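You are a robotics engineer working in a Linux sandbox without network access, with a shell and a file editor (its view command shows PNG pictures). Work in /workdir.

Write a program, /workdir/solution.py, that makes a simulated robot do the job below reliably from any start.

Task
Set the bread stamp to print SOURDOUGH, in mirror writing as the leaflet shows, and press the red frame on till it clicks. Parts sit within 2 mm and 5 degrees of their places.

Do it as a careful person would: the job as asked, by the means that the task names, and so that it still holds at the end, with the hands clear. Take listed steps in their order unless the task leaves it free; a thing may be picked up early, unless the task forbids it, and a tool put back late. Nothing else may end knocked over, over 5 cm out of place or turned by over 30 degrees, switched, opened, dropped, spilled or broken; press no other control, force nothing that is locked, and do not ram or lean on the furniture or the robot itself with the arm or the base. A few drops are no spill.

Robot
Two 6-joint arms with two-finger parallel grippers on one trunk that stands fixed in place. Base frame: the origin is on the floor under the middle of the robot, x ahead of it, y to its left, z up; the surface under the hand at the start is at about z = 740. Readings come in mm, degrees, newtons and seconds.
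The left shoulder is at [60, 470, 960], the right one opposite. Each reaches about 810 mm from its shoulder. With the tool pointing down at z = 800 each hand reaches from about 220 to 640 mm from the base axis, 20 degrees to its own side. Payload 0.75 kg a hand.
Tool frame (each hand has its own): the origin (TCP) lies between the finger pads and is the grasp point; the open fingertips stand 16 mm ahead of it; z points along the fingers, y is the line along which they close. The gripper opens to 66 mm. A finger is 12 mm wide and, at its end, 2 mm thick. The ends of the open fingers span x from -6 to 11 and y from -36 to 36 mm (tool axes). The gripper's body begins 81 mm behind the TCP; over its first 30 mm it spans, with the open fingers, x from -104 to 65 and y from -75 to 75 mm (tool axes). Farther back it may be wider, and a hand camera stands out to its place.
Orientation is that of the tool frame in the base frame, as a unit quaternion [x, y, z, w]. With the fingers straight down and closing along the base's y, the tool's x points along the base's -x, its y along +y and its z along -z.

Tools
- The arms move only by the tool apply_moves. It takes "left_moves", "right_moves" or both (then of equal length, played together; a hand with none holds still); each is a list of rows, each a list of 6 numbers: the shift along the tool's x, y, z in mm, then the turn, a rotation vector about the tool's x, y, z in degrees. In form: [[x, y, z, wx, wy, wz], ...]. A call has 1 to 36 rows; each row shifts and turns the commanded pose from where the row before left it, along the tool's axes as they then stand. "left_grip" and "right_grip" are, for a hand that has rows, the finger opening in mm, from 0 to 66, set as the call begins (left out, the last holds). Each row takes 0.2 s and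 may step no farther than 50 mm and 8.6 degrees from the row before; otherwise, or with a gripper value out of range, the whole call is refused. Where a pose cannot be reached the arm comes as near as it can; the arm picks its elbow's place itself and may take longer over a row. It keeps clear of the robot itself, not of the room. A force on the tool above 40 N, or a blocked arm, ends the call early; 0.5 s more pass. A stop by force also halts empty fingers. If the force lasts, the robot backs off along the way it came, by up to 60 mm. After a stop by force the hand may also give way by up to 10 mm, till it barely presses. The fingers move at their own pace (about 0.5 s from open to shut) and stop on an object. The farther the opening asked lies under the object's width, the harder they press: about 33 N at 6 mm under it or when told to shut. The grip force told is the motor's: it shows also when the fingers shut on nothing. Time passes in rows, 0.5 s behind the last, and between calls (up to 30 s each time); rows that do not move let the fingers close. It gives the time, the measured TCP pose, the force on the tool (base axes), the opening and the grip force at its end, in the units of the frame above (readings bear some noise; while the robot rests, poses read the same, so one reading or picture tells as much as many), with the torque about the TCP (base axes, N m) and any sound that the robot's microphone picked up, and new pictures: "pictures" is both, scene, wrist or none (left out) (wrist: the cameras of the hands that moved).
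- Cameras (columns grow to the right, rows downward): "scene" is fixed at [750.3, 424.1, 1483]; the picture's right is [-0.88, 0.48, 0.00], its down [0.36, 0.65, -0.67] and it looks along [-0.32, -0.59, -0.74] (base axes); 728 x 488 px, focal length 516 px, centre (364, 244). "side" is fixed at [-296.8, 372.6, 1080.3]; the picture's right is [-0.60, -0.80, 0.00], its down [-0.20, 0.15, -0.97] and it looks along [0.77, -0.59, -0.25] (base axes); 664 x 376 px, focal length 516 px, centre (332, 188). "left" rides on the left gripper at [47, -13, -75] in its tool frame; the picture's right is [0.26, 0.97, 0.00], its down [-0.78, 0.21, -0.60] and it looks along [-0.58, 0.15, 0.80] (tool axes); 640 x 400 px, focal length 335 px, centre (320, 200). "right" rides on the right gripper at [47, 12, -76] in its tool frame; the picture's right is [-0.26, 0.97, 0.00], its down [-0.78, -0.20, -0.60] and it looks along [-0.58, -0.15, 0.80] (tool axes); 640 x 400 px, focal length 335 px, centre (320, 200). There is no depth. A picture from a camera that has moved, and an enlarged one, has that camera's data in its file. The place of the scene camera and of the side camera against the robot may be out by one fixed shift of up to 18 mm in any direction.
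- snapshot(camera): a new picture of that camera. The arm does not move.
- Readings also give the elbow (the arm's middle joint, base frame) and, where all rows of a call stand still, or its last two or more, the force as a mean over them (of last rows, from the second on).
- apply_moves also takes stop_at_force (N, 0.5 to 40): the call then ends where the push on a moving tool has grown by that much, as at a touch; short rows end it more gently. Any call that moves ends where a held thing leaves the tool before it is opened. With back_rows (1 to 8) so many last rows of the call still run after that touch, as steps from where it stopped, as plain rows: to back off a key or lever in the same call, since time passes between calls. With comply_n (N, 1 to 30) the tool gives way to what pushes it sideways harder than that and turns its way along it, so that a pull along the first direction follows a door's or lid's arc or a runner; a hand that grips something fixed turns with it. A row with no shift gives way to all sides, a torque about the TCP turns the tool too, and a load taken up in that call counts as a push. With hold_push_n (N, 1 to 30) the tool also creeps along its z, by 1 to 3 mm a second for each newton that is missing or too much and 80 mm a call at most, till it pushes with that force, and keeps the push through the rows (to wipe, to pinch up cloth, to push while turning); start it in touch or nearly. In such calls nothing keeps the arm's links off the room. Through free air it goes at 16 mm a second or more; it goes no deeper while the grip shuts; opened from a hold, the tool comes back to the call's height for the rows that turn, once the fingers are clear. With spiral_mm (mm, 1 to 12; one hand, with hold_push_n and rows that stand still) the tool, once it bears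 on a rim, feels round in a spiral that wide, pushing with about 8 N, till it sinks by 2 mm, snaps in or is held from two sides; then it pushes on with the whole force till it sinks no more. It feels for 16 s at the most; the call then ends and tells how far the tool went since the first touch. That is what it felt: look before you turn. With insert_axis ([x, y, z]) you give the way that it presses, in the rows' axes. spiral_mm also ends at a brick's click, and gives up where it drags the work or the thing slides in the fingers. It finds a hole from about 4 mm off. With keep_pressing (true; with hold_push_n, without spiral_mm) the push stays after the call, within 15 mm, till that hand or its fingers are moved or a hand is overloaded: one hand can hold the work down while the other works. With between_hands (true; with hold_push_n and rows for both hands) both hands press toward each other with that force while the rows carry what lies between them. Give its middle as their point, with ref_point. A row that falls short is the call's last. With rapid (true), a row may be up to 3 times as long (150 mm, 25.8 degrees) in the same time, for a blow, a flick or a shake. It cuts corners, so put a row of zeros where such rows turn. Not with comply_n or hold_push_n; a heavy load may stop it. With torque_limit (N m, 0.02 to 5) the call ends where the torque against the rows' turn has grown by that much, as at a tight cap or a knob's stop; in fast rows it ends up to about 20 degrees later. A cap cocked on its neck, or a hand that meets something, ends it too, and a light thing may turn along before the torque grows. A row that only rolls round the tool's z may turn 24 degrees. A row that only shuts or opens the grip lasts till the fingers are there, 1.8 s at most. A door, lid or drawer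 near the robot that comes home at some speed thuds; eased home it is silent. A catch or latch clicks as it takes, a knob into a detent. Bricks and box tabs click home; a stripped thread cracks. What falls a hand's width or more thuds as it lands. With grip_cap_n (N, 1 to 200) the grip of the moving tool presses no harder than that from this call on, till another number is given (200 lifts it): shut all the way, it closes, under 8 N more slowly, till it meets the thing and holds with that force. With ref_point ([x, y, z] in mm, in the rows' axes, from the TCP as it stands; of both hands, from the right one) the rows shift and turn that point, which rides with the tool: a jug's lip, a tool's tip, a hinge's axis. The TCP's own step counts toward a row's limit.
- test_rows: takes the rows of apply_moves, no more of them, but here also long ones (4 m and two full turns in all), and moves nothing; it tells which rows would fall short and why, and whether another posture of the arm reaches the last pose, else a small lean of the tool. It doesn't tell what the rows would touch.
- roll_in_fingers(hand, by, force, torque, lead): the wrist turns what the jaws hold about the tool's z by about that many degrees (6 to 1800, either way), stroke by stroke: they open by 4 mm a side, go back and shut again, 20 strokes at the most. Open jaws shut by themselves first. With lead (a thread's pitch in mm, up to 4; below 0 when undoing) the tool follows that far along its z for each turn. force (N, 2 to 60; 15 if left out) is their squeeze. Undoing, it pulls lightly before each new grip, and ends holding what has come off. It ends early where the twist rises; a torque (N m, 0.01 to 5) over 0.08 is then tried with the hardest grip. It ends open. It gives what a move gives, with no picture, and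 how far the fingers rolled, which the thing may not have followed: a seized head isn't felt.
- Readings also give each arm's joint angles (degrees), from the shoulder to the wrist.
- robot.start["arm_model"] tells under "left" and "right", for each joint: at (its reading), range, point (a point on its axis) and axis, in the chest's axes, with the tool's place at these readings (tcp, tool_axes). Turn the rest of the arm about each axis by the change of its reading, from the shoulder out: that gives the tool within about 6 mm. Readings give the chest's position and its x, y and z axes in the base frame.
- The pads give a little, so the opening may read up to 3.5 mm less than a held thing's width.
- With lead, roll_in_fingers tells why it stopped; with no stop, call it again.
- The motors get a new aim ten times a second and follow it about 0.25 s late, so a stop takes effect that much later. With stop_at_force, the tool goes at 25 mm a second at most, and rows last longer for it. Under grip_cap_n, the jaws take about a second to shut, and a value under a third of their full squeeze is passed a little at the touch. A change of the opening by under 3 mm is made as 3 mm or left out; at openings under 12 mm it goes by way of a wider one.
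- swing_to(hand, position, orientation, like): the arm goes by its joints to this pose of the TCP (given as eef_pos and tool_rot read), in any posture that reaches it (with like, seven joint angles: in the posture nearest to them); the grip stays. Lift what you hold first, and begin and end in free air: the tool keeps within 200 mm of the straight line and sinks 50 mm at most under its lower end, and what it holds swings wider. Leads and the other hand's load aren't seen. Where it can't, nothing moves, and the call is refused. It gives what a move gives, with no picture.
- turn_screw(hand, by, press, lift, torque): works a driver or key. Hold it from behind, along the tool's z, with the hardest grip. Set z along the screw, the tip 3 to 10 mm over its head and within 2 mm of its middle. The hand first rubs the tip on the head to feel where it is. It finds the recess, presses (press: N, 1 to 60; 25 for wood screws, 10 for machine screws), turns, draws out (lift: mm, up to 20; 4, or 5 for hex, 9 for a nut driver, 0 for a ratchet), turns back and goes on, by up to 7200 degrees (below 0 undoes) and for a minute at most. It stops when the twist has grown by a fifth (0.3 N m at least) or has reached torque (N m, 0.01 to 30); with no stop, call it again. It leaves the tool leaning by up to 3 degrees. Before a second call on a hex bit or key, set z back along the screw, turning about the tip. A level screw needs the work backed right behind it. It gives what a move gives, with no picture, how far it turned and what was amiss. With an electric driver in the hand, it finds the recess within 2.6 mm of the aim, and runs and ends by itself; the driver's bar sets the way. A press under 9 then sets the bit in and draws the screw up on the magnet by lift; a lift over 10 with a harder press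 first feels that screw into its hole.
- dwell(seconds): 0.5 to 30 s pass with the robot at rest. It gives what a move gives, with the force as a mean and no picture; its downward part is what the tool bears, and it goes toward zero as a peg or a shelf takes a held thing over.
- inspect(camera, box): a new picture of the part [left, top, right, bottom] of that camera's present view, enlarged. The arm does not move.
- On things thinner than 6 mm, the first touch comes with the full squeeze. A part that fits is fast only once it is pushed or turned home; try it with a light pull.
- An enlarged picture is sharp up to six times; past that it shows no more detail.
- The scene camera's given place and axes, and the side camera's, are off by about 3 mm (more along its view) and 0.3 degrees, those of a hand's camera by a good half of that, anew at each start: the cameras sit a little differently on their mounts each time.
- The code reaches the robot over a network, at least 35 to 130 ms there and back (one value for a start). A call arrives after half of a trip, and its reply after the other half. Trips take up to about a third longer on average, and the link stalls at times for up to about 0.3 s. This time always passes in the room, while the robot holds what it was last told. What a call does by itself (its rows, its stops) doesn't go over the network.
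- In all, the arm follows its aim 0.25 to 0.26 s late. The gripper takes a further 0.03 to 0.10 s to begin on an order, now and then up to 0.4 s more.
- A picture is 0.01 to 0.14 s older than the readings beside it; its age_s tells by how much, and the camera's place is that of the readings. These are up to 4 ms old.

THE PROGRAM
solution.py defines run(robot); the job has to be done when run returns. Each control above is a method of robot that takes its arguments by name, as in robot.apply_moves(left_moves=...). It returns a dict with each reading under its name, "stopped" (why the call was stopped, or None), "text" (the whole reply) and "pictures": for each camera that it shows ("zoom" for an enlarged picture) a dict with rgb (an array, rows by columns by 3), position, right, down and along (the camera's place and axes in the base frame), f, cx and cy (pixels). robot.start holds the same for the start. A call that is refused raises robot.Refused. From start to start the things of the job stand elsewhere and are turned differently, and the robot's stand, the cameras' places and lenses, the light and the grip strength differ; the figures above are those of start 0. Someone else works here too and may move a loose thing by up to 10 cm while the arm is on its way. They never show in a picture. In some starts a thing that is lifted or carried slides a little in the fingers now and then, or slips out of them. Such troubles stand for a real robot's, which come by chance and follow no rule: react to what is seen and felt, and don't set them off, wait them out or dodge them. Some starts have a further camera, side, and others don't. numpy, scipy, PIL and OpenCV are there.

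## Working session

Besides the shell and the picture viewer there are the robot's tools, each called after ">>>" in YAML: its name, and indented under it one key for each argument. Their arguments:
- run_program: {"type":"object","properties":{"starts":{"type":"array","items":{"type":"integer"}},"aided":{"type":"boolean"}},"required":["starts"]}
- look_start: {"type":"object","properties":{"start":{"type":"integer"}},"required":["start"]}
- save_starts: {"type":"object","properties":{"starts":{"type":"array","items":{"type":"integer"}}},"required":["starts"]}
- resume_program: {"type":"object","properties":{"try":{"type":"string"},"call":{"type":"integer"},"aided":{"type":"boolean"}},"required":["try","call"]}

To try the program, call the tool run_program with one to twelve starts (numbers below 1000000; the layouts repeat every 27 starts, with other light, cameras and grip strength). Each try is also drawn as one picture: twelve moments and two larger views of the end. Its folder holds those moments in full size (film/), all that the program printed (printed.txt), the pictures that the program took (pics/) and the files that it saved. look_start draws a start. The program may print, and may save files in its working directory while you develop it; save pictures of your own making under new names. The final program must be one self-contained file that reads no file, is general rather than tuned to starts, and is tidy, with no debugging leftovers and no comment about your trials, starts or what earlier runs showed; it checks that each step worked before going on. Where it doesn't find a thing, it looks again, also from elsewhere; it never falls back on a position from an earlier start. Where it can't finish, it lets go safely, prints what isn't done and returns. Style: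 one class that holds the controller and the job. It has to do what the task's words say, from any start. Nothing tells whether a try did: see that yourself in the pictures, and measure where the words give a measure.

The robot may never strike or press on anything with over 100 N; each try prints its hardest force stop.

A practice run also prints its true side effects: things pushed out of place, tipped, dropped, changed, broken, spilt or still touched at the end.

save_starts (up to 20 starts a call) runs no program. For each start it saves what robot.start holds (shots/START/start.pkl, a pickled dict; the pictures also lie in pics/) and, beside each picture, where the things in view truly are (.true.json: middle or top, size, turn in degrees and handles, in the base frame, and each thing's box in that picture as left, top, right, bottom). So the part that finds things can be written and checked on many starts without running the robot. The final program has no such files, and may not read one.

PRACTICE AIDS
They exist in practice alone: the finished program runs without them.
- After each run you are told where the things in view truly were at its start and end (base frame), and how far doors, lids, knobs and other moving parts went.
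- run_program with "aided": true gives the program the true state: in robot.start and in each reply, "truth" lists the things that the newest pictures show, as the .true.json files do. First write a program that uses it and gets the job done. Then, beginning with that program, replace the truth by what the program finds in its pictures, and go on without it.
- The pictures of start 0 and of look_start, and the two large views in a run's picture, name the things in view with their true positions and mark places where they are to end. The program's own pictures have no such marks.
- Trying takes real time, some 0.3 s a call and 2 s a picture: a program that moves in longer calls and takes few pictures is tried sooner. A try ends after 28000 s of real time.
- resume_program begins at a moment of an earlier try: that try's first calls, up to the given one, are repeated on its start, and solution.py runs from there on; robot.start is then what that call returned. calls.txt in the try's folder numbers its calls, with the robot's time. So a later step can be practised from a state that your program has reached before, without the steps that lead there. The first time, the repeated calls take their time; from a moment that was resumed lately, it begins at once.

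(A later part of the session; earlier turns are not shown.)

```bash
cd /workdir; sed -n 1,400p src/h_class.py
```

```text
# ---------------------------------------------------------------- the controller and the job

class StampSetter:
    """A step that does not work raises RuntimeError; the job then goes on from what can be seen."""

    def __init__(self, robot):
        self.robot = robot
        self.clicked = False
        self.note(robot.start)
        chest = shift(*self.state["chest position"])
        self.shoulder = {hand: carry(chest, robot.start["arm_model"][hand]["point"][1]) for hand in HANDS}
        self.aim = {hand: self.reading[hand] for hand in HANDS}
        self.busy = set(HANDS)          # hands that are over the work
        # What the pictures have shown of each hand's true lean and height against its readings.
        self.tip = {hand: np.eye(4) for hand in HANDS}
        self.rise = {hand: 0.0 for hand in HANDS}
        self.camera = {hand: moved_view(inv(self.reading[hand]), robot.start["pictures"][hand]) for hand in HANDS}
        self.letters = []               # the loose ones
        self.spares = []                # the letters that the word does not need, as they first stood
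        self.unchecked = []             # those of them that a falling part may have hit
        self.block = self.frame = None
        self.seated = ""                # the letters in the block
        self.framed = False             # whether the frame lies round them
        self.upside_down = False        # whether the frame has been seen to be
        self.load = None                # the part in a hand
        self.missing = None             # a part that was not where it should be
        self.failures = []              # hands and grasps that have not worked for the part in question
        self.keep_out = np.full(MAP_SHAPE, TABLE_Z)

    # ------------------------------------------------------------ where the hands are

    def note(self, reply):
        self.state = reply
        self.clicked |= re.search("heard:.*(snap|click)", reply.get("text", "")) is not None
        self.reading = {hand: shift(*reply[hand + "_eef_pos"]) for hand in HANDS}
        for hand, pose in self.reading.items():
            pose[:3, :3] = Rotation.from_quat(reply[hand + "_tool_rot"]).as_matrix()

    def correction(self, hand, at):
        return shift(*at[:3, 3] + UP * self.rise[hand]) @ self.tip[hand] @ shift(*-at[:3, 3])

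    def pose(self, hand):
        return self.correction(hand, self.reading[hand]) @ self.reading[hand]

    def width(self, hand):
        return self.state[hand + "_width"]

    def holds(self, hand):
        return self.load is not None and self.load["hand"] == hand

    def joints_for(self, hand, pose):
        """The joint angles at which the tool truly has this pose."""
        read = inv(self.tip[hand]) @ pose
        read[:3, 3] = pose[:3, 3] - UP * self.rise[hand]
        return joint_angles(read, self.shoulder[hand])

    def levelling(self, hand, seen, height, trust=1.0):
        """The turn about the TCP and the rise that bring a part level, at this height above the table."""
        tcp = self.pose(hand)[:3, 3]
        axis = np.cross(seen[:3, 2], UP)
        upright = shift(*tcp) @ turn(*axis / max(norm(axis), 1e-9) * lean(seen) * trust) @ shift(*-tcp)
        return shift(z=(TABLE_Z + height - (upright @ seen)[2, 3]) * trust) @ upright

    def is_level(self, hand, seen, height, slack=28.0):
        """Whether a part lies level at this height, as far as a hand's own error lets it tell."""
        tool = self.pose(hand)
        return lean(seen) < 12 and abs((self.levelling(hand, seen, height) @ tool - tool)[2, 3]) < slack

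    def level(self, hand, seen, height, trust=1.0):
        """Learn a hand's error from a part that truly lies level at this height above the table.
        Gives the change that this makes to all that the hand sees from here."""
        tool, change = self.pose(hand), self.levelling(hand, seen, height, trust)
        self.tip[hand] = turn(*twist(change)[3:]) @ self.tip[hand]
        self.rise[hand] += (change @ tool - tool)[2, 3]
        return change

    # ------------------------------------------------------------ moving

    def play(self, hand, aims, grip=None, **options):
        """Send the motors' aim through these poses."""
        poses = [self.aim[hand]]
        for aim in aims:
            poses += between(poses[-1], aim)
        poses += poses[-1:] * SETTLING_ROWS
        rows = [twist(inv(before) @ after).tolist() for before, after in zip(poses, poses[1:])]
        if grip is not None:
            options[hand + "_grip"] = float(grip)
        for first in range(0, len(rows), 36):
            self.note(self.robot.apply_moves(**{hand + "_moves": rows[first:first + 36]}, **options))
            self.aim[hand] = poses[min(first + 36, len(rows))]
            if self.state["stopped"]:
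                self.aim[hand] = self.reading[hand]
                raise RuntimeError(f"the {hand} arm was stopped: {self.state['stopped']}")

    def anchor(self, hand):
        """Give the motors an aim that is known exactly; rows only ever change it, and their errors add up."""
        angles = joint_angles(self.reading[hand], self.shoulder[hand])
        aim = tool_pose(angles - lag(angles, 0), self.shoulder[hand])
        try:
            self.note(self.robot.swing_to(
                hand=hand, position=aim[:3, 3].tolist(), orientation=Rotation.from_matrix(aim[:3, :3]).as_quat().tolist(),
                like=list(self.state[hand + "_joint angles"])))
        except self.robot.Refused:
            return
        self.aim[hand] = aim

    def follow(self, hand, path, grip=None, **options):
        """Lead the joints along a path of angles, aiming ahead by what friction and weight hold back."""
        before, aims = joint_angles(self.reading[hand], self.shoulder[hand]), []
        for angles in path:
            aims.append(tool_pose(angles - lag(angles, np.clip((angles - before) / 0.1, -1, 1)), self.shoulder[hand]))
            before = angles
        self.play(hand, aims, grip, **options)

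    def move(self, hand, *goals, step=40.0, **options):
        """Take the tool through the goals in straight lines."""
        poses = [self.pose(hand)]
        for goal in goals:
            poses += between(poses[-1], goal, step, 7.0)
        self.follow(hand, [self.joints_for(hand, pose) for pose in poses[1:]], **options)

    def nudge(self, hand, *goals, step=4.0, **options):
        """A short and exact move, mostly up or down."""
        poses, path = [self.pose(hand)], [joint_angles(self.reading[hand], self.shoulder[hand])]
        for goal in goals:
            poses += between(poses[-1], goal, step, 7.0)
        for pose in poses[1:]:
            path.append(nudged(path[-1], tool_pose(self.joints_for(hand, pose), self.shoulder[hand]), self.shoulder[hand]))
        self.follow(hand, path[1:], **options)

    def wiggle(self, hand, radius):
        """Rub the load round in a shrinking circle with the wrist, keeping the push on it."""
        centre, aims = joint_angles(self.aim[hand], self.shoulder[hand]), []
        pitch = np.radians(centre[4])
        for k, size in enumerate(np.linspace(np.degrees(radius / HAND), 0, 15)):
            roll, nod = size * np.sin(k) / np.sin(pitch), size * np.cos(k)
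            aims.append(tool_pose(centre + (0, 0, 0, roll, nod, -roll * np.cos(pitch)), self.shoulder[hand]))
        self.play(hand, aims)

    def headroom(self, hand, tool):
        """How far the hand and its load pass over the work and the things round it."""
        points = [GRIPPER_BODY, np.array([[0, 0, 17]])]
        if self.holds(hand):
            points.append(carry(self.load["grip"], BOXES[kind_of(self.load)][0]))
        points = carry(tool, np.vstack(points))
        return (points[:, 2] - np.maximum(map_values(self.keep_out, points), TABLE_Z + STAMP_HEIGHT)).min()

    def travel(self, hand, goal, grip=None):
        """Rise clear of the work, swing over by the joints and come down at the goal."""
        for other in self.busy - {hand}:
            self.park(other)
        self.busy.add(hand)
        self.anchor(hand)
        start = self.pose(hand)
        ends = [shift(z=max(0.0, TRAVEL_Z - pose[2, 3])) @ pose for pose in (start, goal)]
        first, last = (self.joints_for(hand, pose) for pose in ends)
        path = [self.joints_for(hand, pose) for pose in between(start, ends[0], 35.0)]
        parts = np.linspace(0, 1, 121)
        poses = [tool_pose(first + (last - first) * part, self.shoulder[hand]) for part in parts]
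        heights = np.linspace(poses[0][2, 3], poses[-1][2, 3], len(parts))
        poses = [shift(z=height - pose[2, 3]) @ pose for pose, height in zip(poses, heights)]
        lifts = ndimage.maximum_filter1d([np.clip(20 - self.headroom(hand, pose), 0, 80) for pose in poses], 15)
        poses = [shift(z=lift) @ pose for pose, lift in zip(poses, lifts)]
        latest = poses[0]
        for pose, following in zip(poses[1:], poses[2:]):
            gap = twist(inv(latest) @ following)
            if norm(gap[:3]) > 40 or norm(gap[3:]) > 7.5:
                path.append(joint_angles(pose, self.shoulder[hand]))
                latest = pose
        path.append(last)
        path += [self.joints_for(hand, pose) for pose in between(ends[1], goal, 25.0)]
        self.follow(hand, path, grip)

    def park(self, hand):
        """Take a hand away to its own side."""
        others, self.busy = self.busy - {hand}, set()
        self.travel(hand, shift(*self.shoulder[hand] + (260, -0.1 * self.shoulder[hand][1], 60)) @ DOWN)
        self.busy = others

    def set_grip(self, hand, opening, **options):
        self.play(hand, [self.aim[hand]], opening, **options)

    # ------------------------------------------------------------ looking

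    def view(self, hand, points=None):
        """A picture from a hand's camera, enlarged round the given points."""
        if points is None:
            picture = self.robot.snapshot(camera=hand)["pictures"][hand]
        else:
            camera = moved_view(self.pose(hand), self.camera[hand])
            area = zoom_box(camera, project(camera, points)[0])
            picture = self.robot.inspect(camera=hand, box=area)["pictures"]["zoom"]
        view = moved_view(self.correction(hand, self.reading[hand]), picture)
        view["fingers"] = solids(self.pose(hand), finger_shapes(self.width(hand)), 1.5)
        view["clear"] = clear_mask(view, [carry(self.pose(hand), corners) for corners in self.in_view(hand)])
        return view

    def in_view(self, hand, opening=None):
        """The fingers and what they hold, as solids in the tool frame."""
        held = SHAPES[kind_of(self.load)] if self.holds(hand) else []
        return finger_shapes(opening or self.width(hand)) + [carry(self.load["grip"], corners) for corners in held]

    def vantages(self, hand, above, points, opening=None):
        """Three poses round a given one from which a hand sees much of some points, the best first."""
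        camera = {**self.camera[hand], "clear": clear_mask(self.camera[hand], self.in_view(hand, opening), 12)}
        offsets = np.array(list(itertools.product(range(-100, 101, 20), range(-100, 101, 20), (0, 30, 60))))
        poses = np.array([shift(*offset) @ above for offset in offsets])
        costs = strain(poses, self.shoulder[hand]) / 4 + norm(offsets) / 400
        costs -= [shows(moved_view(pose, camera), points, 55, 15).mean() for pose in poses]
        chosen = []
        for pose in poses[np.argsort(costs)[:np.isfinite(costs).sum()]]:
            if len(chosen) < 3 and all(norm((pose - other)[:3, 3]) > 55 for other in chosen):
                chosen += [pose] * bool(self.headroom(hand, pose) > 15)
        return chosen or [above]

    def outlooks(self, hand):
        """High poses from which a hand looks down on the table: (hand, pose, opening, map of what it sees)."""
        opening = None if self.holds(hand) else 66
        camera = {**self.camera[hand], "clear": clear_mask(self.camera[hand], self.in_view(hand, opening), 20)}
        points = table_grid(GLYPH_TOP, 4 * CELL)
        for x, y, angle in itertools.product(range(300, 561, 65), range(-480, 321, 80), range(0, 360, 30)):
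            pose = shift(x, y, TABLE_Z + 240) @ turn(z=angle) @ DOWN @ turn(y=22)
            if strain(pose, self.shoulder[hand]) < 0.2:
                yield hand, pose, opening, shows(moved_view(pose, camera), points, 45, 25)

    def look_around(self, near=None, most=14):
        """Look over the table, first near a place and where it has not been seen. Yields the hand,
        its picture and the share of the table that has been seen."""
        outlooks = [outlook for hand in HANDS for outlook in self.outlooks(hand)]
        points = table_grid(0.0, 4 * CELL)
        interest = np.where((points[..., 0] < 670) & (np.abs(points[..., 1] + 160) < 390), 1.0, 0.2)
        if near is not None:
            interest *= 0.002 + np.exp(-(norm(points[..., :2] - near[:2]) / 130) ** 4)
        whole = interest.sum()

        def worth(outlook):
            hand, pose, _, sees = outlook
            swing = np.abs(self.joints_for(hand, pose) - self.joints_for(hand, self.pose(hand))).max()
            return interest[sees].sum() / (1 + swing / 500 + 0.3 * (hand not in self.busy))

        for _ in range(most):
            hand, pose, opening, sees = outlooks.pop(np.argmax([worth(outlook) for outlook in outlooks]))
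            self.travel(hand, pose, opening)
            interest[sees] *= 0.05 if near is None else 0.2
            yield hand, self.scan(hand), 1 - interest.sum() / whole

    def scan(self, hand):
        """Take in the letters that a hand sees from where it is. Gives its picture."""
        view = self.view(hand)
        bare = ndimage.uniform_filter((bare_table(view) >= 0).astype(float), 17)
        guesses = [glyph_matches(view, shift(*spot), 8)[0] for spot in dark_spots(view) if map_values(bare, spot) > 0.4]
        change, fresh = np.eye(4), []
        for likeness, _, guess in sorted(guesses, key=lambda match: -match[0]):
            guess = change @ guess
            if likeness < 0.68:
                break
            found = read_letter(self.view(hand, carry(guess, GLYPH_BOX * 2)), guess, 4)
            if found and self.is_level(hand, found[1], 0.0, 14.0):
                step = self.level(hand, found[1], 0.0, 1 / (len(fresh) + 1))
                change = step @ change
                fresh = [{"name": name, "pose": step @ pose}
                         for name, pose in [(each["name"], each["pose"]) for each in fresh] + [found]]
        for letter in fresh:
            self.letters = [other for other in self.letters if not same_letter(letter, other)]
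        self.letters += [{"name": letter["name"], "pose": flat(letter["pose"])} for letter in fresh]
        return moved_view(change, view)

    def block_model(self, eye):
        return stamp_edges(eye, self.seated)

    def blockers(self):
        return solids(self.load_pose(), SHAPES[kind_of(self.load)], 1.5) if self.load else []

    def block_guesses(self, view):
        """Rough poses of the block, which keeps the way round that it had."""
        guesses = slab_guesses(view, "frame" if self.framed else "block", BLOCK[2], bool(self.seated))
        return [facing(guess, self.block["pose"]) if self.block else guess for guess in guesses]

    def find_slab(self, hand, view, name):
        """The block or the frame on the table, in a picture from high up, or None."""
        edges, height = (self.block_model, BLOCK[2]) if name == "block" else (frame_edges, 0.0)
        for guess in self.block_guesses(view) if name == "block" else slab_guesses(view, name, height):
            pose = locate_slab(view, edges, guess, (0, 0, 0), self.blockers())
            if pose is not None and self.is_level(hand, pose, height):
                return {"name": name, "pose": flat(self.levelling(hand, pose, height) @ pose, height)}
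        return None

    def find_fallen_frame(self, hand, view):
        """The frame, however it lies, in a picture from high up, or None. The block in the same picture
        tells how the two lie to each other."""
        for guess in red_bars(view):
            pose = locate_fallen_frame(view, guess, (0, 0, 0))
            if pose is None or map_values(self.keep_out, pose[:3, 3]) > TABLE_Z + 60:
                continue
            block = locate_slab(view, self.block_model, self.block["pose"], (0, 0, 0), solids(pose, SHAPES["frame"], 1.5))
            if block is not None and self.is_level(hand, block, BLOCK[2]):
                change = self.level(hand, block, BLOCK[2])
                self.block["pose"], pose = flat(change @ block, BLOCK[2]), change @ pose
            self.debug("fallen", twist(pose), block is not None and twist(inv(self.block["pose"]) @ pose))
            return {"name": "frame", "pose": pose, "fallen": True}
        return None

    def loose(self, name):
        return [letter for letter in self.letters if letter["name"] == name]

    def seek(self, name, near=None):
        """Search till the block, the frame or one more of a letter has turned up."""
        known = len(self.loose(name))
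        for hand, view, _ in self.look_around(near):
            if name == "block" and (found := self.find_slab(hand, view, name)):
                self.block = found
            elif name == "frame" and (found := self.find_fallen_frame(hand, view)):
                self.frame = found
            elif len(self.loose(name)) <= known:
                continue
            return
        raise RuntimeError(f"the {name} cannot be found")

    def survey(self):
        views = []
        for hand, view, covered in self.look_around():
            views.append(view)
            self.block = self.block or self.find_slab(hand, view, "block")
            self.frame = self.frame or self.find_slab(hand, view, "frame")
            if covered > 0.85 and self.block and self.frame and all(
                    len(self.loose(name)) >= WORD.count(name) for name in WORD):
                break
        self.debug("survey", views)
        self.keep_out = keep_out_heights(views, self.parts())
        self.spares = [dict(letter) for letter in self.letters if letter["name"] not in WORD]
        if self.block is None:
            raise RuntimeError("the block cannot be found")

    # ------------------------------------------------------------ planning

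    def parts(self, *but):
        """All known parts that are not in a hand, without the given ones."""
        seated = [{"name": name, "pose": self.block["pose"] @ pocket_pose(index)} for index, name in enumerate(self.seated)]
        return [part for part in self.letters + seated + [self.block, self.frame]
                if part and not any(part is other for other in but)]

    def crowding(self, tool, opening, parts, fingertips=True):
        """How tight a place is for the hand; endless where it would touch something."""
        fingers = np.vstack(finger_corners(FINGER_SHELL[fingertips | (FINGER_SHELL[:, 2] < -15)], opening))
        fingers, body = carry(tool, fingers), carry(tool, GRIPPER_BODY)
        floors = [map_values(self.keep_out, points) for points in (fingers, body)]
        floors[1] = np.where(body[:, 0] < PLATFORM_X, PLATFORM_Z, floors[1])
        room = min(distance_to(fingers, parts).min(), np.where(floors[0] > TABLE_Z, fingers[:, 2] - floors[0], 99).min(),
                   0.4 * distance_to(body, parts).min(), 0.4 * (body[:, 2] - floors[1]).min())
        return 2 * max(0.0, 1 - room / 10) ** 2 if room > 1.5 else np.inf

    def reach_costs(self, hand, poses, grasps):
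        """The strain of taking parts at these poses with these grasps, from above."""
        tools = np.asarray(poses)[:, None] @ grasps
        return np.maximum(strain(tools, self.shoulder[hand]), strain(shift(z=HOVER) @ tools, self.shoulder[hand]))

    def misgivings(self, hand, grasp):
        """What speaks against a grasp, since ones like it have failed."""
        return sum(0.25 * np.exp(-(norm(twist(inv(grasp) @ other)) / 15) ** 2)
                   for failed, other in self.failures if failed == hand)

    def plan(self, part, grasps, places, place_costs, fitting):
        """The best hand, grasp and place to take a part to, as (cost, hand, grasp, place)."""
        grasps, grasp_costs = grasps
        others = self.parts(part)
        takings = [(cost + self.misgivings(hand, grasp), hand, grasp) for hand in HANDS
                   for cost, grasp in zip(self.reach_costs(hand, [part["pose"]], grasps)[0] + grasp_costs, grasps)]
        best = np.inf, None, None, None
        for cost, hand, grasp in sorted(takings, key=lambda taking: taking[0]):
            if cost + min(place_costs, default=np.inf) >= best[0]:
                break
            opening = opening_for(part, grasp)
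            costs = cost + self.reach_costs(hand, places, grasp[None])[:, 0] + place_costs
            if costs.min() < best[0]:
                costs += self.crowding(part["pose"] @ grasp, opening, others)
            for k in np.argsort(costs)[:12]:
                if costs[k] < best[0]:
                    costs[k] += self.crowding(places[k] @ grasp, opening, others, not fitting)
                if costs[k] < best[0]:
                    best = costs[k], hand, grasp, places[k]
        return best

    def free_places(self, part):
        """Poses on bare table with room all round a part."""
        spots = table_grid(0.0, 6 * CELL).reshape(-1, 3)
        spots = spots[(spots[:, 0] > 285) & (spots[:, 0] < 600) & (np.abs(spots[:, 1] + 130) < 400)]
        places = np.array([shift(*spot) @ turn(z=angle) for spot in spots for angle in range(0, 360, 30)])
        outline = shell(BOXES[kind_of(part)][0] * (1, 1, 0), 24 if kind_of(part) == "letter" else 40)
        points = outline @ np.swapaxes(places[:, :3, :3], 1, 2) + places[:, None, :3, 3]
        taken = CELL * ndimage.distance_transform_edt(self.keep_out == TABLE_Z)
        room = np.minimum(distance_to(points, self.parts(part)), map_values(taken, points)).min(1)
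        room = np.minimum(room, points[..., 0].min(1) - 245)
        return places[room > 28], 0.5 * np.clip(1 - room[room > 28] / 60, 0, 1)

    def plan_relay(self, part, grasps, goals):
        """A move to a free place from which a part can be taken to a goal with ease."""
        grasps, grasp_costs = grasps
        places, costs = self.free_places(part)
        onward = np.min([self.reach_costs(hand, places, grasps) + self.reach_costs(hand, goals, grasps).min(0) + grasp_costs
```

```bash
cd /workdir; sed -n 400,800p src/h_class.py
```

```text
        onward = np.min([self.reach_costs(hand, places, grasps) + self.reach_costs(hand, goals, grasps).min(0) + grasp_costs
                         for hand in HANDS], axis=(0, 2))
        costs = costs + onward + norm(places[:, :2, 3] - goals[0][:2, 3]) / 1500
        good = costs < costs.min(initial=np.inf) + 1.0
        return self.plan(part, MOVING[kind_of(part)], places[good], costs[good], False)

    def bring(self, parts, grasps, goals, fit):
        """Fit one of these parts at one of the goals, or first move it to where that can be done."""
        plans = [(self.plan(part, grasps, goals, np.zeros(len(goals)), True), part, fit) for part in parts]
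        if min(plan[0][0] for plan in plans) > RELAY_COST:
            for part in parts:
                cost, *move = self.plan_relay(part, grasps, goals)
                plans.append(((cost + RELAY_COST, *move), part, self.put_down))
        (cost, hand, grasp, place), part, finish = min(plans, key=lambda plan: plan[0][0])
        if hand is None:
            self.lose(part)
            raise RuntimeError(f"no way found to take the {kind_of(part)}")
        self.failures.append((hand, grasp))
        self.take(hand, part, grasp)
        finish(hand, place)
        self.failures = [] if finish == fit else self.failures[:-1]

    # ------------------------------------------------------------ taking and leaving

    def forget(self, part):
        self.letters = [other for other in self.letters if other is not part]
        self.frame = None if part is self.frame else self.frame

    def lose(self, part):
        self.forget(part)
        self.missing = part

    def sight(self, hand, part, rough):
        """Look closely at a loose part and bring its pose up to date."""
        guess, name, fallen = part["pose"], part["name"], "fallen" in part
        if name == "frame":
            view, pivot = self.view(hand), carry(inv(guess), self.pose(hand)[:3, 3]) * (1, 0, 0)
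            pose, score, _ = fit_part([view], frame_edges, guess, pivot, (3, 1 + 2 * fallen), (4, 1.5, 0.8))
            if rough or score < 0.5:
                pose = locate_fallen_frame(view, guess, pivot) if fallen else locate_slab(view, frame_edges, guess, pivot)
        else:
            span = 24 if rough else 6
            view = self.view(hand, carry(guess, box((-14 - span, 14 + span), (-14 - span, 14 + span), (0, GLYPH_TOP))))
            pose = (read_letter(view, guess, span, name) or (None, None))[1]
        if pose is None or not (fallen or self.is_level(hand, pose, 0.0)):
            self.lose(part)
            raise RuntimeError(f"the {name} is not where it was")
        if not fallen:
            pose = flat(self.level(hand, pose, 0.0) @ pose)
        part["pose"] = pose = facing(pose, guess) if name in SYMMETRIC else pose
        if norm(twist(inv(guess) @ pose)[3:]) > 15:
            raise RuntimeError(f"the {name} has been turned")

    def take(self, hand, part, grasp):
        def tool_at(height):
            return part["pose"] @ shift(z=height) @ grasp

        above = tool_at(HOVER * (1 + grasp[2, 2])) @ shift(z=-HOVER)
        if part is self.frame:
            above = self.vantages(hand, above, carry(part["pose"], FRAME_TOP[:, :3]), opening_for(part, grasp))[0]
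        self.travel(hand, above, opening_for(part, grasp))
        self.sight(hand, part, True)
        self.move(hand, tool_at(HOVER - 10), tool_at(26), step=15)
        self.sight(hand, part, False)
        if norm((inv(part["pose"]) @ (self.pose(hand) - tool_at(0)))[:2, 3]) > 5:
            self.move(hand, tool_at(21), step=6)
        self.nudge(hand, tool_at(14), tool_at(0), step=5)
        if (np.abs((inv(tool_at(0)) @ self.pose(hand))[:3, 3]) > (2.0, 2.0, 1.8)).any():
            self.nudge(hand, tool_at(0))
        self.set_grip(hand, 0)
        if not -6 < self.width(hand) - span_of(part, grasp) < 2:
            self.let_go(hand, opening_for(part, grasp))
            raise RuntimeError(f"the fingers did not close well on the {part['name']}")
        self.forget(part)
        self.load = {"name": part["name"], "hand": hand, "grip": inv(self.pose(hand)) @ part["pose"]}
        self.load["grip"][1, 3] = inv(grasp)[1, 3]
        self.move(hand, shift(z=30) @ self.pose(hand), step=10)
        self.check_load()

    def load_pose(self):
        return self.pose(self.load["hand"]) @ self.load["grip"]

    def check_load(self):
        if self.width(self.load["hand"]) < 6:
            self.missing, self.load = {"name": self.load["name"], "pose": self.load_pose()}, None
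            self.unchecked = list(self.spares)
            raise RuntimeError(f"the {self.missing['name']} is not in the fingers")

    def sight_load(self, view):
        """Bring up to date how the carried part sits in the fingers. Tells whether it could be made out."""
        guess, name = self.load_pose(), self.load["name"]
        stamp = solids(self.block["pose"], stamp_shapes(len(self.seated)), 1.0)
        if name == "frame":
            pivot = inv(self.load["grip"])[:3, 3] * (1, 0, 0)
            pose, score, _ = fit_part([view], frame_edges, guess, pivot, (4, 3), (5, 2, 0.8), stamp)
            self.debug("frame in hand", round(score, 2))
        else:
            pose, score = fit_letter(view, name, guess, (3, 2.5), (2.5, 1.0, 0.5), stamp)
            if score < 0.65 and (found := read_letter(view, guess, 9, name)):
                pose, score = facing(found[1], guess) if name in SYMMETRIC else found[1], 1.0
        if score > 0.45:
            self.load["grip"] = inv(self.pose(self.load["hand"])) @ pose
        return score > 0.45

    def let_go(self, hand, opening=None):
        """Take the push off, open, and draw the fingers off the part and up."""
        off = 20 * (self.load_pose()[:3, 2] if self.load else UP)
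        self.move(hand, self.pose(hand))
        self.load = None
        self.set_grip(hand, opening or self.width(hand) + 13)
        self.move(hand, shift(*off) @ self.pose(hand), shift(*off[:2], HOVER) @ self.pose(hand), step=12)

    def put_down(self, hand, place):
        """Lower the carried part till the table holds it back, and let it go."""
        part = {"name": self.load["name"], "pose": place}
        self.travel(hand, shift(z=35) @ place @ inv(self.load["grip"]))
        self.check_load()
        self.sight_load(self.view(hand, None if part["name"] == "frame" else carry(self.load_pose(), GLYPH_BOX * 2)))
        goal = place @ inv(self.load["grip"])
        self.move(hand, shift(z=12) @ goal, step=12)
        for _ in range(5):
            height = (self.pose(hand) - goal)[2, 3]
            self.nudge(hand, shift(z=height - 8) @ goal)
            if (self.pose(hand) - goal)[2, 3] > height - 4.5:
                self.rise[hand] -= (self.pose(hand) - goal)[2, 3]
                break
        self.let_go(hand)
        if part["name"] == "frame":
            self.frame = part
        else:
            self.letters.append(part)

    def put_aside(self):
        """Put the carried part on a free place nearby."""
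        hand, grasp = self.load["hand"], inv(self.load["grip"])
        places, costs = self.free_places(self.load)
        costs += self.reach_costs(hand, places, grasp[None])[:, 0] + norm((places - self.pose(hand))[:, :2, 3]) / 300
        for place in places[np.argsort(costs)[:np.isfinite(costs).sum()]]:
            if self.crowding(place @ grasp, self.width(hand) + 13, self.parts()) < 1:
                return self.put_down(hand, place)
        raise RuntimeError(f"no free place for the {self.load['name']}")

    # ------------------------------------------------------------ putting the stamp together

    def sight_block(self, hand, view, along, guess=None):
        """Bring the block's pose up to date from a close picture of it round a place along its length.
        Gives the edge samples that were looked for, with how well each was found."""
        pose = self.block["pose"] if guess is None else guess
        blockers = self.blockers() + (solids(pose, SHAPES["frame"], 1.5) if self.framed else [])
        pose, score, samples = fit_part([view], self.block_model, pose, (along, 0, 0), (5, 1.5), (6, 2, 0.6), blockers)
        self.debug("block", round(score, 2), len(samples))
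        if score < 0.45 or len(samples) < 30 or not self.is_level(hand, pose, BLOCK[2]):
            self.missing = self.block
            raise RuntimeError("the block cannot be made out")
        self.block["pose"] = flat(self.level(hand, pose, BLOCK[2]) @ pose, BLOCK[2])
        return samples

    def approach_block(self, hand, vantages, along, opening=None):
        """Go to the block and find it anew, from one of these poses."""
        for vantage in vantages:
            self.travel(hand, vantage, opening)
            view = self.view(hand)
            if self.load:
                self.check_load()
                self.sight_load(view)
            for guess in [self.block["pose"]] + self.block_guesses(view):
                pose = locate_slab(view, self.block_model, guess, (along, 0, 0), self.blockers())
                if pose is not None and self.is_level(hand, pose, BLOCK[2]):
                    self.sight_block(hand, view, along, pose)
                    return
        self.missing = self.block
        raise RuntimeError("the block is not where it was")

    def insert(self, hand, goal):
        """Lower the carried part to its seat on the block, looking and correcting on the way."""
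        seat = inv(self.block["pose"]) @ goal
        is_frame = self.load["name"] == "frame"
        entry = BODY[2] - POCKET_DEPTH if is_frame else POCKET_DEPTH
        half_x, half_y = WINDOW if is_frame else FOOT[:2]
        corners = box((-half_x, half_x), (-half_y, half_y), (0,))
        away = 0.0 if is_frame else -1.0        # from the letter before, which a touch on its top would tip

        def tool_at(height, aside=0.0):
            return self.block["pose"] @ shift(aside, 0, height) @ seat @ inv(self.load["grip"])

        def look():
            """How high the part's corners are over the seat, and how far the worst lies beside it."""
            self.check_load()
            around = np.vstack([carry(self.load_pose(), GLYPH_BOX * 1.4),
                                carry(self.block["pose"] @ seat, box((-35, 35), (-30, 30), (8, 8)))])
            view = self.view(hand, None if is_frame else around)
            if not self.sight_load(view):
                raise RuntimeError(f"the {self.load['name']} cannot be made out in the fingers")
            self.sight_block(hand, view, seat[0, 3])
            off = carry(inv(self.block["pose"] @ seat) @ self.load_pose(), corners) - corners
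            self.debug("off", twist(inv(self.block["pose"] @ seat) @ self.load_pose()))
            return off[:, 2].mean(), np.abs(off[:, :2]).max()

        stretch = range(-90, 91, 15) if is_frame else seat[0, 3] + np.arange(-10, 51, 10)
        landmarks = carry(self.block["pose"], box(stretch, range(-30, 31, 15), (0, 15)))
        self.approach_block(hand, self.vantages(hand, tool_at(entry + 55), landmarks), seat[0, 3])
        if not np.isfinite(strain(tool_at(0), self.shoulder[hand])):
            raise RuntimeError(f"the place of the {self.load['name']} is out of reach")
        while norm((tool_at(0) - self.pose(hand))[:2, 3]) > 55:
            self.move(hand, between(self.pose(hand), tool_at(entry + 45), 55)[0])
            look()
        self.move(hand, tool_at(entry + 43, 3 * away), tool_at(entry + 34, 3 * away), step=15)
        look()
        self.move(hand, tool_at(entry + 30, 2 * away), tool_at(entry + 10, away), step=6)
        pushes = rubs = 0
        for _ in range(16):
            height, miss = look()
            if height < 2.0 + 1.5 * is_frame:
                return
            if height > entry + 16 or pushes > 3:
                break
            if height < entry - 1.9:
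                if pushes:
                    self.debug("wiggle")
                    self.wiggle(hand, 4.0)
                self.nudge(hand, tool_at(-2), step=2.5)
                pushes += 1
            elif miss < 1.2 and height > entry + 0.5:
                self.nudge(hand, tool_at(entry - 4), step=2.5)
                rubs = 0
            elif miss < 1.7 and height < entry + 0.5 and rubs < 2:
                if rubs:
                    self.nudge(hand, tool_at(entry - 6), step=2.5)
                self.debug("wiggle")
                self.wiggle(hand, 7.0)
                rubs += 1
            elif miss < 4.5:
                self.nudge(hand, tool_at(entry + 3))
            else:
                self.move(hand, tool_at(entry + 8), step=6)
        raise RuntimeError(f"the {self.load['name']} would not go into its place")

    def set_letter(self, hand, goal):
        index = len(self.seated)
        self.insert(hand, goal)
        self.let_go(hand)
        self.seated += WORD[index]
        around = carry(self.block["pose"], box(pocket_x(index) + np.array([-45, 45]), (-32, 32), (0, 18)))
        samples = self.sight_block(hand, self.view(hand, around), pocket_x(index))
        self.debug("seated", letter_scores(samples))
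        if letter_scores(samples)[index] < 0.4:
            self.seated, self.missing = WORD[:index], {"name": WORD[index], "pose": goal}
            raise RuntimeError(f"the {WORD[index]} does not sit in its pocket")

    def next_letter(self):
        name = WORD[len(self.seated)]
        if not self.loose(name):
            self.seek(name)
        goal = self.block["pose"] @ pocket_pose(len(self.seated))
        self.bring(self.loose(name), FITTING["letter"], [goal, goal @ turn(z=180)][:1 + (name in SYMMETRIC)], self.set_letter)

    def lay_frame(self, hand, goal):
        self.sight_load(self.view(hand))
        end = carry(facing(self.load_pose(), self.pose(hand)), box((-FRAME[0] - 5, -65), (-27, 27), (0, FRAME[2])))
        self.upside_down = shows_underside(self.view(hand, end), self.load_pose())
        if self.upside_down:
            raise RuntimeError("the frame is upside down")
        self.clicked = False
        self.insert(hand, goal)
        self.let_go(hand)
        self.framed = True

    def turn_over(self, hand, place):
        """Stand the frame on its edge, reach over it and draw it on over with the fingertips."""
        self.put_down(hand, place)
        self.lose(self.frame)
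        self.upside_down = False
        above = self.pose(hand)
        beyond, lower = shift(*-56 * place[:2, 2]) @ above, shift(z=19 - HOVER)
        self.move(hand, beyond, lower @ beyond, lower @ above, above, step=10)

    def fetch_frame(self):
        if self.frame is None:
            self.seek("frame")
        if self.upside_down:
            places = [place @ stand for place in self.free_places(self.frame)[0] for stand in ON_EDGE]
            self.bring([self.frame], TURNING, places, self.turn_over)
        else:
            self.bring([self.frame], FITTING["frame"], [self.block["pose"], self.block["pose"] @ turn(z=180)], self.lay_frame)

    def press_frame(self):
        """Push the frame home with a fingertip on each of its rails."""
        touches, costs = PRESSES
        costs = [costs + self.reach_costs(hand, [self.block["pose"]], touches)[0] + 0.2 * (hand not in self.busy)
                 for hand in HANDS]
        side, choice = np.unravel_index(np.argmin(costs), np.shape(costs))
        hand, touch = HANDS[side], touches[choice]
        vantages = [shift(z=HOVER + extra) @ self.block["pose"] @ touch for extra in (0, 50)]
        self.approach_block(hand, vantages, 0, WINDOW[1] + FRAME[1] - 2)
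        self.move(hand, shift(z=HOVER - 10) @ self.block["pose"] @ touch, shift(z=20) @ self.block["pose"] @ touch, step=12)
        for _ in range(3):
            self.sight_block(hand, self.view(hand), 0)
            goal = self.block["pose"] @ touch
            if abs((inv(goal) @ self.pose(hand))[1, 3]) < 2.5:
                break
            self.nudge(hand, shift(z=16) @ goal)
        self.nudge(hand, shift(z=10) @ goal, shift(z=-4) @ goal)
        self.debug("touch", (inv(goal) @ self.pose(hand))[:3, 3])
        for force in (25, 30, 30):
            if not self.clicked:
                self.note(self.robot.apply_moves(**{hand + "_moves": [[0.0] * 6] * 6}, hold_push_n=force,
                                                 insert_axis=(-self.pose(hand)[2, :3]).tolist()))
                self.debug("pressed", force, (inv(goal) @ self.pose(hand))[:3, 3], self.state[hand + "_mean force"])
        self.withdraw(hand)
        if not self.clicked:
            raise RuntimeError("the frame has not clicked")

    def put_back(self):
        """Look at a spare letter, and take it back to its place if it has been knocked away."""
        spare = self.unchecked.pop()
        name, place = spare["name"], spare["pose"]
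        self.letters = [letter for letter in self.letters if letter["name"] != name]
        self.seek(name, place[:3, 3])
        off = twist(inv(place) @ self.loose(name)[0]["pose"])
        self.debug("spare", name, off)
        if (norm(off[:2]) > 30 or abs(off[5]) > 18) and distance_to(place[:3, 3], [self.block]) > 25:
            self.unchecked.append(spare)
            self.bring(self.loose(name), MOVING["letter"], [place], self.put_down)

    # ------------------------------------------------------------ the job

    def withdraw(self, hand):
        self.anchor(hand)
        self.move(hand, shift(z=np.clip(TRAVEL_Z - self.pose(hand)[2, 3], 0, HOVER)) @ self.pose(hand), step=12)

    def step(self):
        """Do the next thing that is to be done."""
        if self.block is None:
            self.survey()
        elif self.missing:
            part, self.missing = self.missing, None
            self.seek(part["name"], part["pose"][:3, 3])
        elif self.load:
            self.check_load()
            self.put_aside()
        elif self.seated != WORD:
            self.next_letter()
        elif not self.framed:
            self.fetch_frame()
        elif not self.clicked:
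            self.press_frame()
        else:
            self.put_back()

    def work(self):
        setbacks = []                   # the stage that the job was at, for each
        for _ in range(MOST_STEPS):
            stage = self.seated, self.framed, self.clicked
            if self.framed and self.clicked and not self.unchecked or setbacks.count(stage) > MOST_SETBACKS:
                break
            try:
                self.step()
            except (RuntimeError, self.robot.Refused) as trouble:
                print("Setback:", trouble)
                setbacks.append(stage)
        self.finish()

    def finish(self):
        for action in [self.put_aside] * bool(self.load) + [lambda: self.park(HANDS[0]), lambda: self.park(HANDS[1])]:
            try:
                action()
            except (RuntimeError, self.robot.Refused) as trouble:
                print("Setback:", trouble)
        if self.seated != WORD:
            print(f"Not done: the letters {WORD[len(self.seated):]} are not set, and the frame is not on.")
        elif not (self.framed and self.clicked):
            print("Not done: the letters are set, but the frame has not clicked home.")
        else:
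            print(f"Done: the stamp prints {WORD}, and the frame has clicked home.")
```

```bash
cd /workdir; cat src/a_geom.py src/b_parts.py src/c_edges.py
```

```text
import itertools
import re

import cv2
import numpy as np
from scipy import ndimage
from scipy.spatial import ConvexHull
from scipy.spatial.transform import Rotation


# ---------------------------------------------------------------- poses (4 x 4, mm and degrees)

def shift(x=0.0, y=0.0, z=0.0):
    pose = np.eye(4)
    pose[:3, 3] = x, y, z
    return pose


def turn(x=0.0, y=0.0, z=0.0):
    """The turn by a rotation vector."""
    pose = np.eye(4)
    pose[:3, :3] = Rotation.from_rotvec([x, y, z], degrees=True).as_matrix()
    return pose


def inv(pose):
    return np.linalg.inv(pose)


def carry(pose, points):
    return np.asarray(points, float) @ pose[:3, :3].T + pose[:3, 3]


def twist(pose):
    """Shift and rotation vector of a pose, as six numbers."""
    return np.r_[pose[:3, 3], Rotation.from_matrix(pose[:3, :3]).as_rotvec(degrees=True)]


def untwist(six):
    return shift(*six[:3]) @ turn(*six[3:])


def heading(pose):
    return np.degrees(np.arctan2(pose[1, 0], pose[0, 0]))


def lean(pose):
    return np.degrees(np.arccos(np.clip(pose[2, 2], -1, 1)))


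def facing(pose, other):
    """A pose, or the same after half a turn if that is nearer to another's heading."""
    return pose if pose[:3, 0] @ other[:3, 0] >= 0 else pose @ turn(z=180)


def wrap(angle, period=360.0):
    return (angle + period / 2) % period - period / 2


def norm(vectors):
    return np.linalg.norm(vectors, axis=-1)


def box(x, y, z):
    """Corners of the box with these (low, high) extents."""
    return np.array(list(itertools.product(x, y, z)), float)


def planes(corners):
    """Face planes of the convex solid round some corners."""
    return np.unique(ConvexHull(corners).equations.round(6), axis=0)


def hidden(points, eye, solid, margin=0.0):
    """Which points a convex solid, grown by a margin, hides from the eye."""
    near = points @ solid[:, :3].T + solid[:, 3] - margin
    far = solid[:, :3] @ eye + solid[:, 3] - margin
    cut = near / np.where(np.abs(near - far) < 1e-9, 1e-9, near - far)
    enter = np.where((near > 0) & (far <= 0), cut, 0.0).max(axis=1)
    leave = np.where((near <= 0) & (far > 0), cut, 1.0).min(axis=1)
    return (enter < leave) & ~((near > 0) & (far > 0)).any(axis=1)


# ---------------------------------------------------------------- the parts (mm)

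WORD = "SOURDOUGH"
TABLE_Z = 740.0

# A letter: origin under the middle of its foot, y toward the top of the glyph.
FOOT = (8.5, 13.0, 7.5)             # half length, half width, height
BODY = (8.5, 9.5, 23.5)
BEVEL = 0.8
GLYPH_TOP = 26.5
STROKE = 2.4
GLYPHS = {                          # middle lines of the mirrored strokes
    "S": [[(-5.1, 4.2), (-2.6, 6.6), (2.6, 6.6), (5.1, 4.2), (5.1, 2.2), (2.6, 0.3), (-2.6, -0.3), (-5.1, -2.2),
           (-5.1, -4.2), (-2.6, -6.6), (2.6, -6.6), (5.1, -4.2)]],
    "O": [[(2.0, 6.6), (5.1, 3.3), (5.1, -3.3), (2.0, -6.6), (-2.0, -6.6), (-5.1, -3.3), (-5.1, 3.3), (-2.0, 6.6),
           (2.0, 6.6)]],
    "U": [[(5.1, 6.6), (5.1, -3.3), (2.0, -6.6), (-2.0, -6.6), (-5.1, -3.3), (-5.1, 6.6)]],
    "R": [[(5.1, -6.6), (5.1, 6.6), (-2.6, 6.6), (-5.1, 4.6), (-5.1, 1.8), (-2.6, -0.2), (5.1, -0.2)],
          [(-0.5, -0.2), (-5.1, -6.6)]],
    "D": [[(5.1, 6.6), (-1.0, 6.6), (-5.1, 2.6), (-5.1, -2.6), (-1.0, -6.6), (5.1, -6.6), (5.1, 6.6)]],
    "G": [[(-5.1, 4.0), (-2.0, 6.6), (2.0, 6.6), (5.1, 3.3), (5.1, -3.3), (2.0, -6.6), (-2.6, -6.6), (-5.1, -4.0),
           (-5.1, -0.6), (-0.5, -0.6)]],
    "H": [[(5.1, 6.6), (5.1, -6.6)], [(-5.1, 6.6), (-5.1, -6.6)], [(-5.1, 0.0), (5.1, 0.0)]],
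    "E": [[(-5.1, 6.6), (5.1, 6.6), (5.1, -6.6), (-5.1, -6.6)], [(5.1, 0.0), (-3.0, 0.0)]],
    "Y": [[(5.1, 6.6), (0.0, 0.0), (-5.1, 6.6)], [(0.0, 0.0), (0.0, -6.6)]],
}
SYMMETRIC = "SOH"                   # the same after half a turn

# The stamp block: origin in the middle of its top face, x toward the word's first letter.
BLOCK = (115.0, 27.0, 30.0)
BLOCK_CORNER = 8.3
PITCH = 21.0
MOUTH = (9.93, 14.43)               # half sizes of a pocket at the top of its chamfer
CHAMFER = 1.18
POCKET_DEPTH = 7.8
PIN = (104.5, 2.9, 6.2)             # place along x, radius, height

# The frame: origin in the middle of its underside.
FRAME = (113.5, 22.0, 9.6)
FRAME_CORNER = 6.2
WINDOW = (94.0, 10.3)
WINDOW_CHAMFER = 1.2
HOLE = 3.2
STAMP_HEIGHT = BLOCK[2] - POCKET_DEPTH + GLYPH_TOP


def flat(pose, height=0.0):
    """The level pose at a height above the table that is nearest to a pose."""
    return shift(pose[0, 3], pose[1, 3], TABLE_Z + height) @ turn(z=heading(pose))

# ---------------------------------------------------------------- edges that the parts show

# An edge sample is a row: its middle (3), half its run (3), a way across it (3), and the change
# of colour expected along that way.
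ANY, DARKER, MOSTLY_DARKER, LESS_RED = range(4)
UP = np.array([0.0, 0.0, 1.0])


def edge(start, end, across, kind, piece=4.0):
    start, end = np.array(start, float), np.array(end, float)
    count = max(1, round(norm(end - start) / piece))
    run = (end - start) / count
    rows = np.empty((count, 10))
    rows[:, :3] = start + (np.arange(count)[:, None] + 0.5) * run
    rows[:, 3:] = np.r_[0.4 * run, across, kind]
    return rows


def rim(half_x, half_y, corner=0.0, trim=0.0):
    """The sides of a level, rounded rectangle, each as (start, end, outward normal)."""
    sides = []
    for quarter in range(4):
        long, wide = (half_x, half_y) if quarter % 2 == 0 else (half_y, half_x)
        spin = turn(z=90 * quarter)[:3, :3]
        ends = [(long, -wide + corner + trim, 0), (long, wide - corner - trim, 0)]
        sides.append((spin @ ends[0], spin @ ends[1], spin[:, 0]))
        for angle in np.radians([15, 45, 75]) if corner else ():
            out = np.array([np.cos(angle), np.sin(angle), 0])
            middle = np.array([long - corner, wide - corner, 0]) + corner * out
            along = 0.15 * corner * np.cross(UP, out)
            sides.append((spin @ (middle - along), spin @ (middle + along), spin @ out))
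    return sides


def ring(centre, radius, kind, inward=False):
    rows = []
    for angle in np.radians(np.arange(0, 360, 45)):
        out = np.array([np.cos(angle), np.sin(angle), 0])
        rows.append(np.r_[centre + radius * out, 0.15 * radius * np.cross(UP, out), -out if inward else out, kind])
    return np.array(rows)


def glyph_mask(letter, scale, half=10.0):
    """The glyph as a picture, with rows along y and columns along x."""
    size = round(2 * half * scale)
    mask = np.zeros((size, size), np.uint8)

    def fixed(points):
        return np.round(((np.array(points) + half) * scale - 0.5) * 16).astype(np.int32)

    radius = STROKE / 2 - 0.5 / scale
    for line in map(np.array, GLYPHS[letter]):
        is_open = (line[0] != line[-1]).any()
        for k, (start, end) in enumerate(zip(line, line[1:])):
            along = (end - start) / norm(end - start) * radius
            side = np.array([-along[1], along[0]])
            cv2.circle(mask, tuple(map(int, fixed(end))), round(radius * scale * 16), 1, -1, shift=4)
            start = start - along * (is_open and k == 0)
            end = end + along * (is_open and k == len(line) - 2)
            cv2.fillConvexPoly(mask, fixed([start + side, end + side, end - side, start - side]), 1, shift=4)
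    return mask


def glyph_outline(letter, scale=40):
    """Signed distance from the glyph, with points on its outline and their outward normals."""
    mask = glyph_mask(letter, scale)
    field = ndimage.distance_transform_edt(1 - mask) - ndimage.distance_transform_edt(mask)
    field = ndimage.gaussian_filter(field / scale, 3)
    slope = np.stack(np.gradient(field)[::-1], -1) * scale
    pixels = np.vstack([c[::scale, 0] for c in cv2.findContours(mask, cv2.RETR_LIST, cv2.CHAIN_APPROX_NONE)[0]])
    normals = slope[pixels[:, 1], pixels[:, 0]]
    straight = norm(normals) > 0.97
    normals = normals[straight] / norm(normals[straight])[:, None]
    points = (pixels[straight] + 0.5) / scale - 10 - normals * field[pixels[straight, 1], pixels[straight, 0], None]
    return field, points, normals


OUTLINES = {letter: glyph_outline(letter) for letter in GLYPHS}
FOOT_BOX = box((-FOOT[0], FOOT[0]), (-FOOT[1], FOOT[1]), (0, FOOT[2]))
BODY_BOX = box((-BODY[0], BODY[0]), (-BODY[1], BODY[1]), (0, BODY[2] - BEVEL))
GLYPH_BOX = box((-6.3, 6.3), (-7.8, 7.8), (0, GLYPH_TOP))
LETTER_SOLIDS = [planes(FOOT_BOX), planes(BODY_BOX)]
LETTER_HULL = planes(np.vstack([BODY_BOX, GLYPH_BOX]))


def on_glyph(letter, points, eye, heights, margin):
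    """Which lines of sight through the points meet the glyph at any of these heights."""
    field = OUTLINES[letter][0]
    meets = np.zeros(len(points), bool)
    for z in heights:
        xy = points[:, :2] + (eye[:2] - points[:, :2]) * ((z - points[:, 2]) / (eye[2] - points[:, 2]))[:, None]
        cell = np.clip(((xy + 10) * len(field) / 20).astype(int), 0, len(field) - 1)
        meets |= field[cell[:, 1], cell[:, 0]] < margin
    return meets


def letter_edges(letter, eye):
    """The edges of a letter (of a blank one for None) that can be seen from the eye."""
    rows = []
    shoulder = BODY[2] - BEVEL
    for start, end, out in rim(*BODY[:2], trim=1.0):
        rows.append(edge(start + UP * shoulder, end + UP * shoulder, out, ANY, 2.5))
    for start, end, out in rim(*FOOT[:2], trim=0.5):
        if out @ (eye - start) > 0 or eye[2] < 0:
            rows.append(edge(start, end, out, ANY, 2.5))
        if abs(out[1]) > 0.5:
            rows.append(edge(start + UP * FOOT[2], end + UP * FOOT[2], out, ANY, 2.5))
    for sx, sy in itertools.product((-1, 1), repeat=2):
        rows.append(edge((sx * BODY[0], sy * BODY[1], FOOT[2]), (sx * BODY[0], sy * BODY[1], shoulder), UP, ANY, 2.5))
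        rows.append(edge((sx * FOOT[0], sy * FOOT[1], 0), (sx * FOOT[0], sy * FOOT[1], FOOT[2]), UP, ANY, 2.5))
        rows.append(edge((sx * FOOT[0], sy * BODY[1], FOOT[2]), (sx * FOOT[0], sy * FOOT[1], FOOT[2]), UP, ANY))
    rows = np.vstack(rows)
    for solid in LETTER_SOLIDS:
        rows = rows[~hidden(rows[:, :3], eye, solid, -0.05)]
    if letter is None or eye[2] < GLYPH_TOP + 15:
        return rows
    levels = np.linspace(BODY[2], GLYPH_TOP, 7)
    rows = rows[~on_glyph(letter, rows[:, :3], eye, levels, 0.4)]
    _, points, normals = OUTLINES[letter]
    facing = ((eye[:2] - points) * normals).sum(1) > 0
    middle = np.c_[points, np.where(facing, BODY[2], GLYPH_TOP)]
    across = np.c_[-normals, np.zeros(len(points))]
    glyph = np.c_[middle, 0.3 * np.cross(UP, across), across, np.full(len(points), DARKER)]
    return np.vstack([rows, glyph[~on_glyph(letter, middle - 0.4 * across, eye, levels, 0.2)]])


def pocket_x(index):
    return (len(WORD) // 2 - index) * PITCH


def block_parts():
    """The block's edges that always show, and those that show only from the side they face."""
    always, sided = [], []
    for start, end, out in rim(*BLOCK[:2], BLOCK_CORNER):
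        always.append(edge(start, end, out, ANY, 6))
        sided.append(edge(start - UP * BLOCK[2], end - UP * BLOCK[2], out, ANY, 12))
    for index in range(len(WORD)):
        centre = np.array([pocket_x(index), 0, 0])
        for start, end, out in rim(*MOUTH, trim=1.0):
            always.append(edge(centre + start, centre + end, -out, MOSTLY_DARKER, 6))
    for side in (-1, 1):
        always.append(ring(np.array([side * PIN[0], 0, PIN[2]]), PIN[1] - 1.0, MOSTLY_DARKER))
    return np.vstack(always), np.vstack(sided)


def pocket_walls():
    """Upper and lower edges of the pockets' walls; 'across' is the way that a wall faces."""
    upper, lower = [], []
    for index in range(len(WORD)):
        centre = np.array([pocket_x(index), 0, 0])
        for start, end, out in rim(MOUTH[0] - CHAMFER, MOUTH[1] - CHAMFER, trim=1.0):
            upper.append(edge(centre + start - UP * CHAMFER, centre + end - UP * CHAMFER, -out, DARKER, 6))
            lower.append(edge(centre + start - UP * POCKET_DEPTH, centre + end - UP * POCKET_DEPTH, -out, DARKER, 6))
    return np.vstack(upper), np.vstack(lower)


BLOCK_TOP, BLOCK_BASE = block_parts()
WALL_TOP, WALL_BASE = pocket_walls()


def facing_part(rows, eye):
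    """How squarely the face under each edge looks at the eye."""
    sight = eye - rows[:, :3]
    return (sight * rows[:, 6:9]).sum(1) / norm(sight)


def block_edges(eye):
    upper, lower = WALL_TOP.copy(), WALL_BASE.copy()
    faces = facing_part(upper, eye)
    upper[faces < 0.04, 9] = ANY
    at_rim = lower[:, :3] + (eye - lower[:, :3]) * ((POCKET_DEPTH - CHAMFER) / (eye[2] + POCKET_DEPTH))
    inside = ((np.abs(at_rim[:, 0] - np.round(lower[:, 0] / PITCH) * PITCH) < MOUTH[0] - CHAMFER)
              & (np.abs(at_rim[:, 1]) < MOUTH[1] - CHAMFER))
    lower[:, 6:9] *= -1
    return np.vstack([BLOCK_TOP, BLOCK_BASE[facing_part(BLOCK_BASE, eye) > 0.05], upper[faces > -0.45],
                      lower[inside & (faces > 0.06)]])


def pocket_pose(index):
    return shift(pocket_x(index), 0, -POCKET_DEPTH)


def stamp_edges(eye, letters):
    """The edges of the block with these letters in its first pockets."""
    rows = block_edges(eye)
    filled = (rows[:, 2] < -0.1) & (rows[:, 2] > -BLOCK[2] + 1) & (rows[:, 0] > pocket_x(len(letters) - 0.5))
    rows = [rows[~filled]]
    for index, letter in enumerate(letters):
        own = letter_edges(letter, eye - pocket_pose(index)[:3, 3])
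        own[:, :3] += pocket_pose(index)[:3, 3]
        rows.append(own[own[:, 2] > 1])
    rows = np.vstack(rows)
    for index in range(len(letters)):
        local = rows[:, :3] - pocket_pose(index)[:3, 3]
        own = (np.abs(local[:, :2]) < np.add(BODY[:2], 0.1)).all(1)
        rows = rows[own | ~hidden(local, eye - pocket_pose(index)[:3, 3], LETTER_HULL, 0.2)]
    return rows


def frame_parts():
    top = [edge(start + UP * FRAME[2], end + UP * FRAME[2], out, LESS_RED, 6)
           for start, end, out in rim(*FRAME[:2], FRAME_CORNER)]
    top += [edge(start + UP * FRAME[2], end + UP * FRAME[2], -out, LESS_RED, 5)
            for start, end, out in rim(*WINDOW, trim=0.5)]
    holes = [ring(np.array([side * PIN[0], 0, FRAME[2]]), HOLE, DARKER, inward=True) for side in (-1, 1)]
    return np.vstack(top), np.vstack(holes)


FRAME_TOP, FRAME_HOLES = frame_parts()


def frame_edges(eye):
    top = FRAME_TOP.copy()
    faces = facing_part(top, eye) > 0.04
    top[faces, 9] = MOSTLY_DARKER
    base = top[faces]
    base[:, 2] = np.where((np.abs(base[:, :2]) < np.add(WINDOW, 0.1)).all(1), WINDOW_CHAMFER, 0)
    base[:, 6:9] *= -1
    at_top = base[:, :3] + (eye - base[:, :3]) * (FRAME[2] / eye[2])
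    in_window = (np.abs(base[:, :2]) < np.add(WINDOW, 0.1)).all(1)
    return np.vstack([top, FRAME_HOLES, base[~in_window | (np.abs(at_top[:, :2]) < WINDOW).all(1)]])
```

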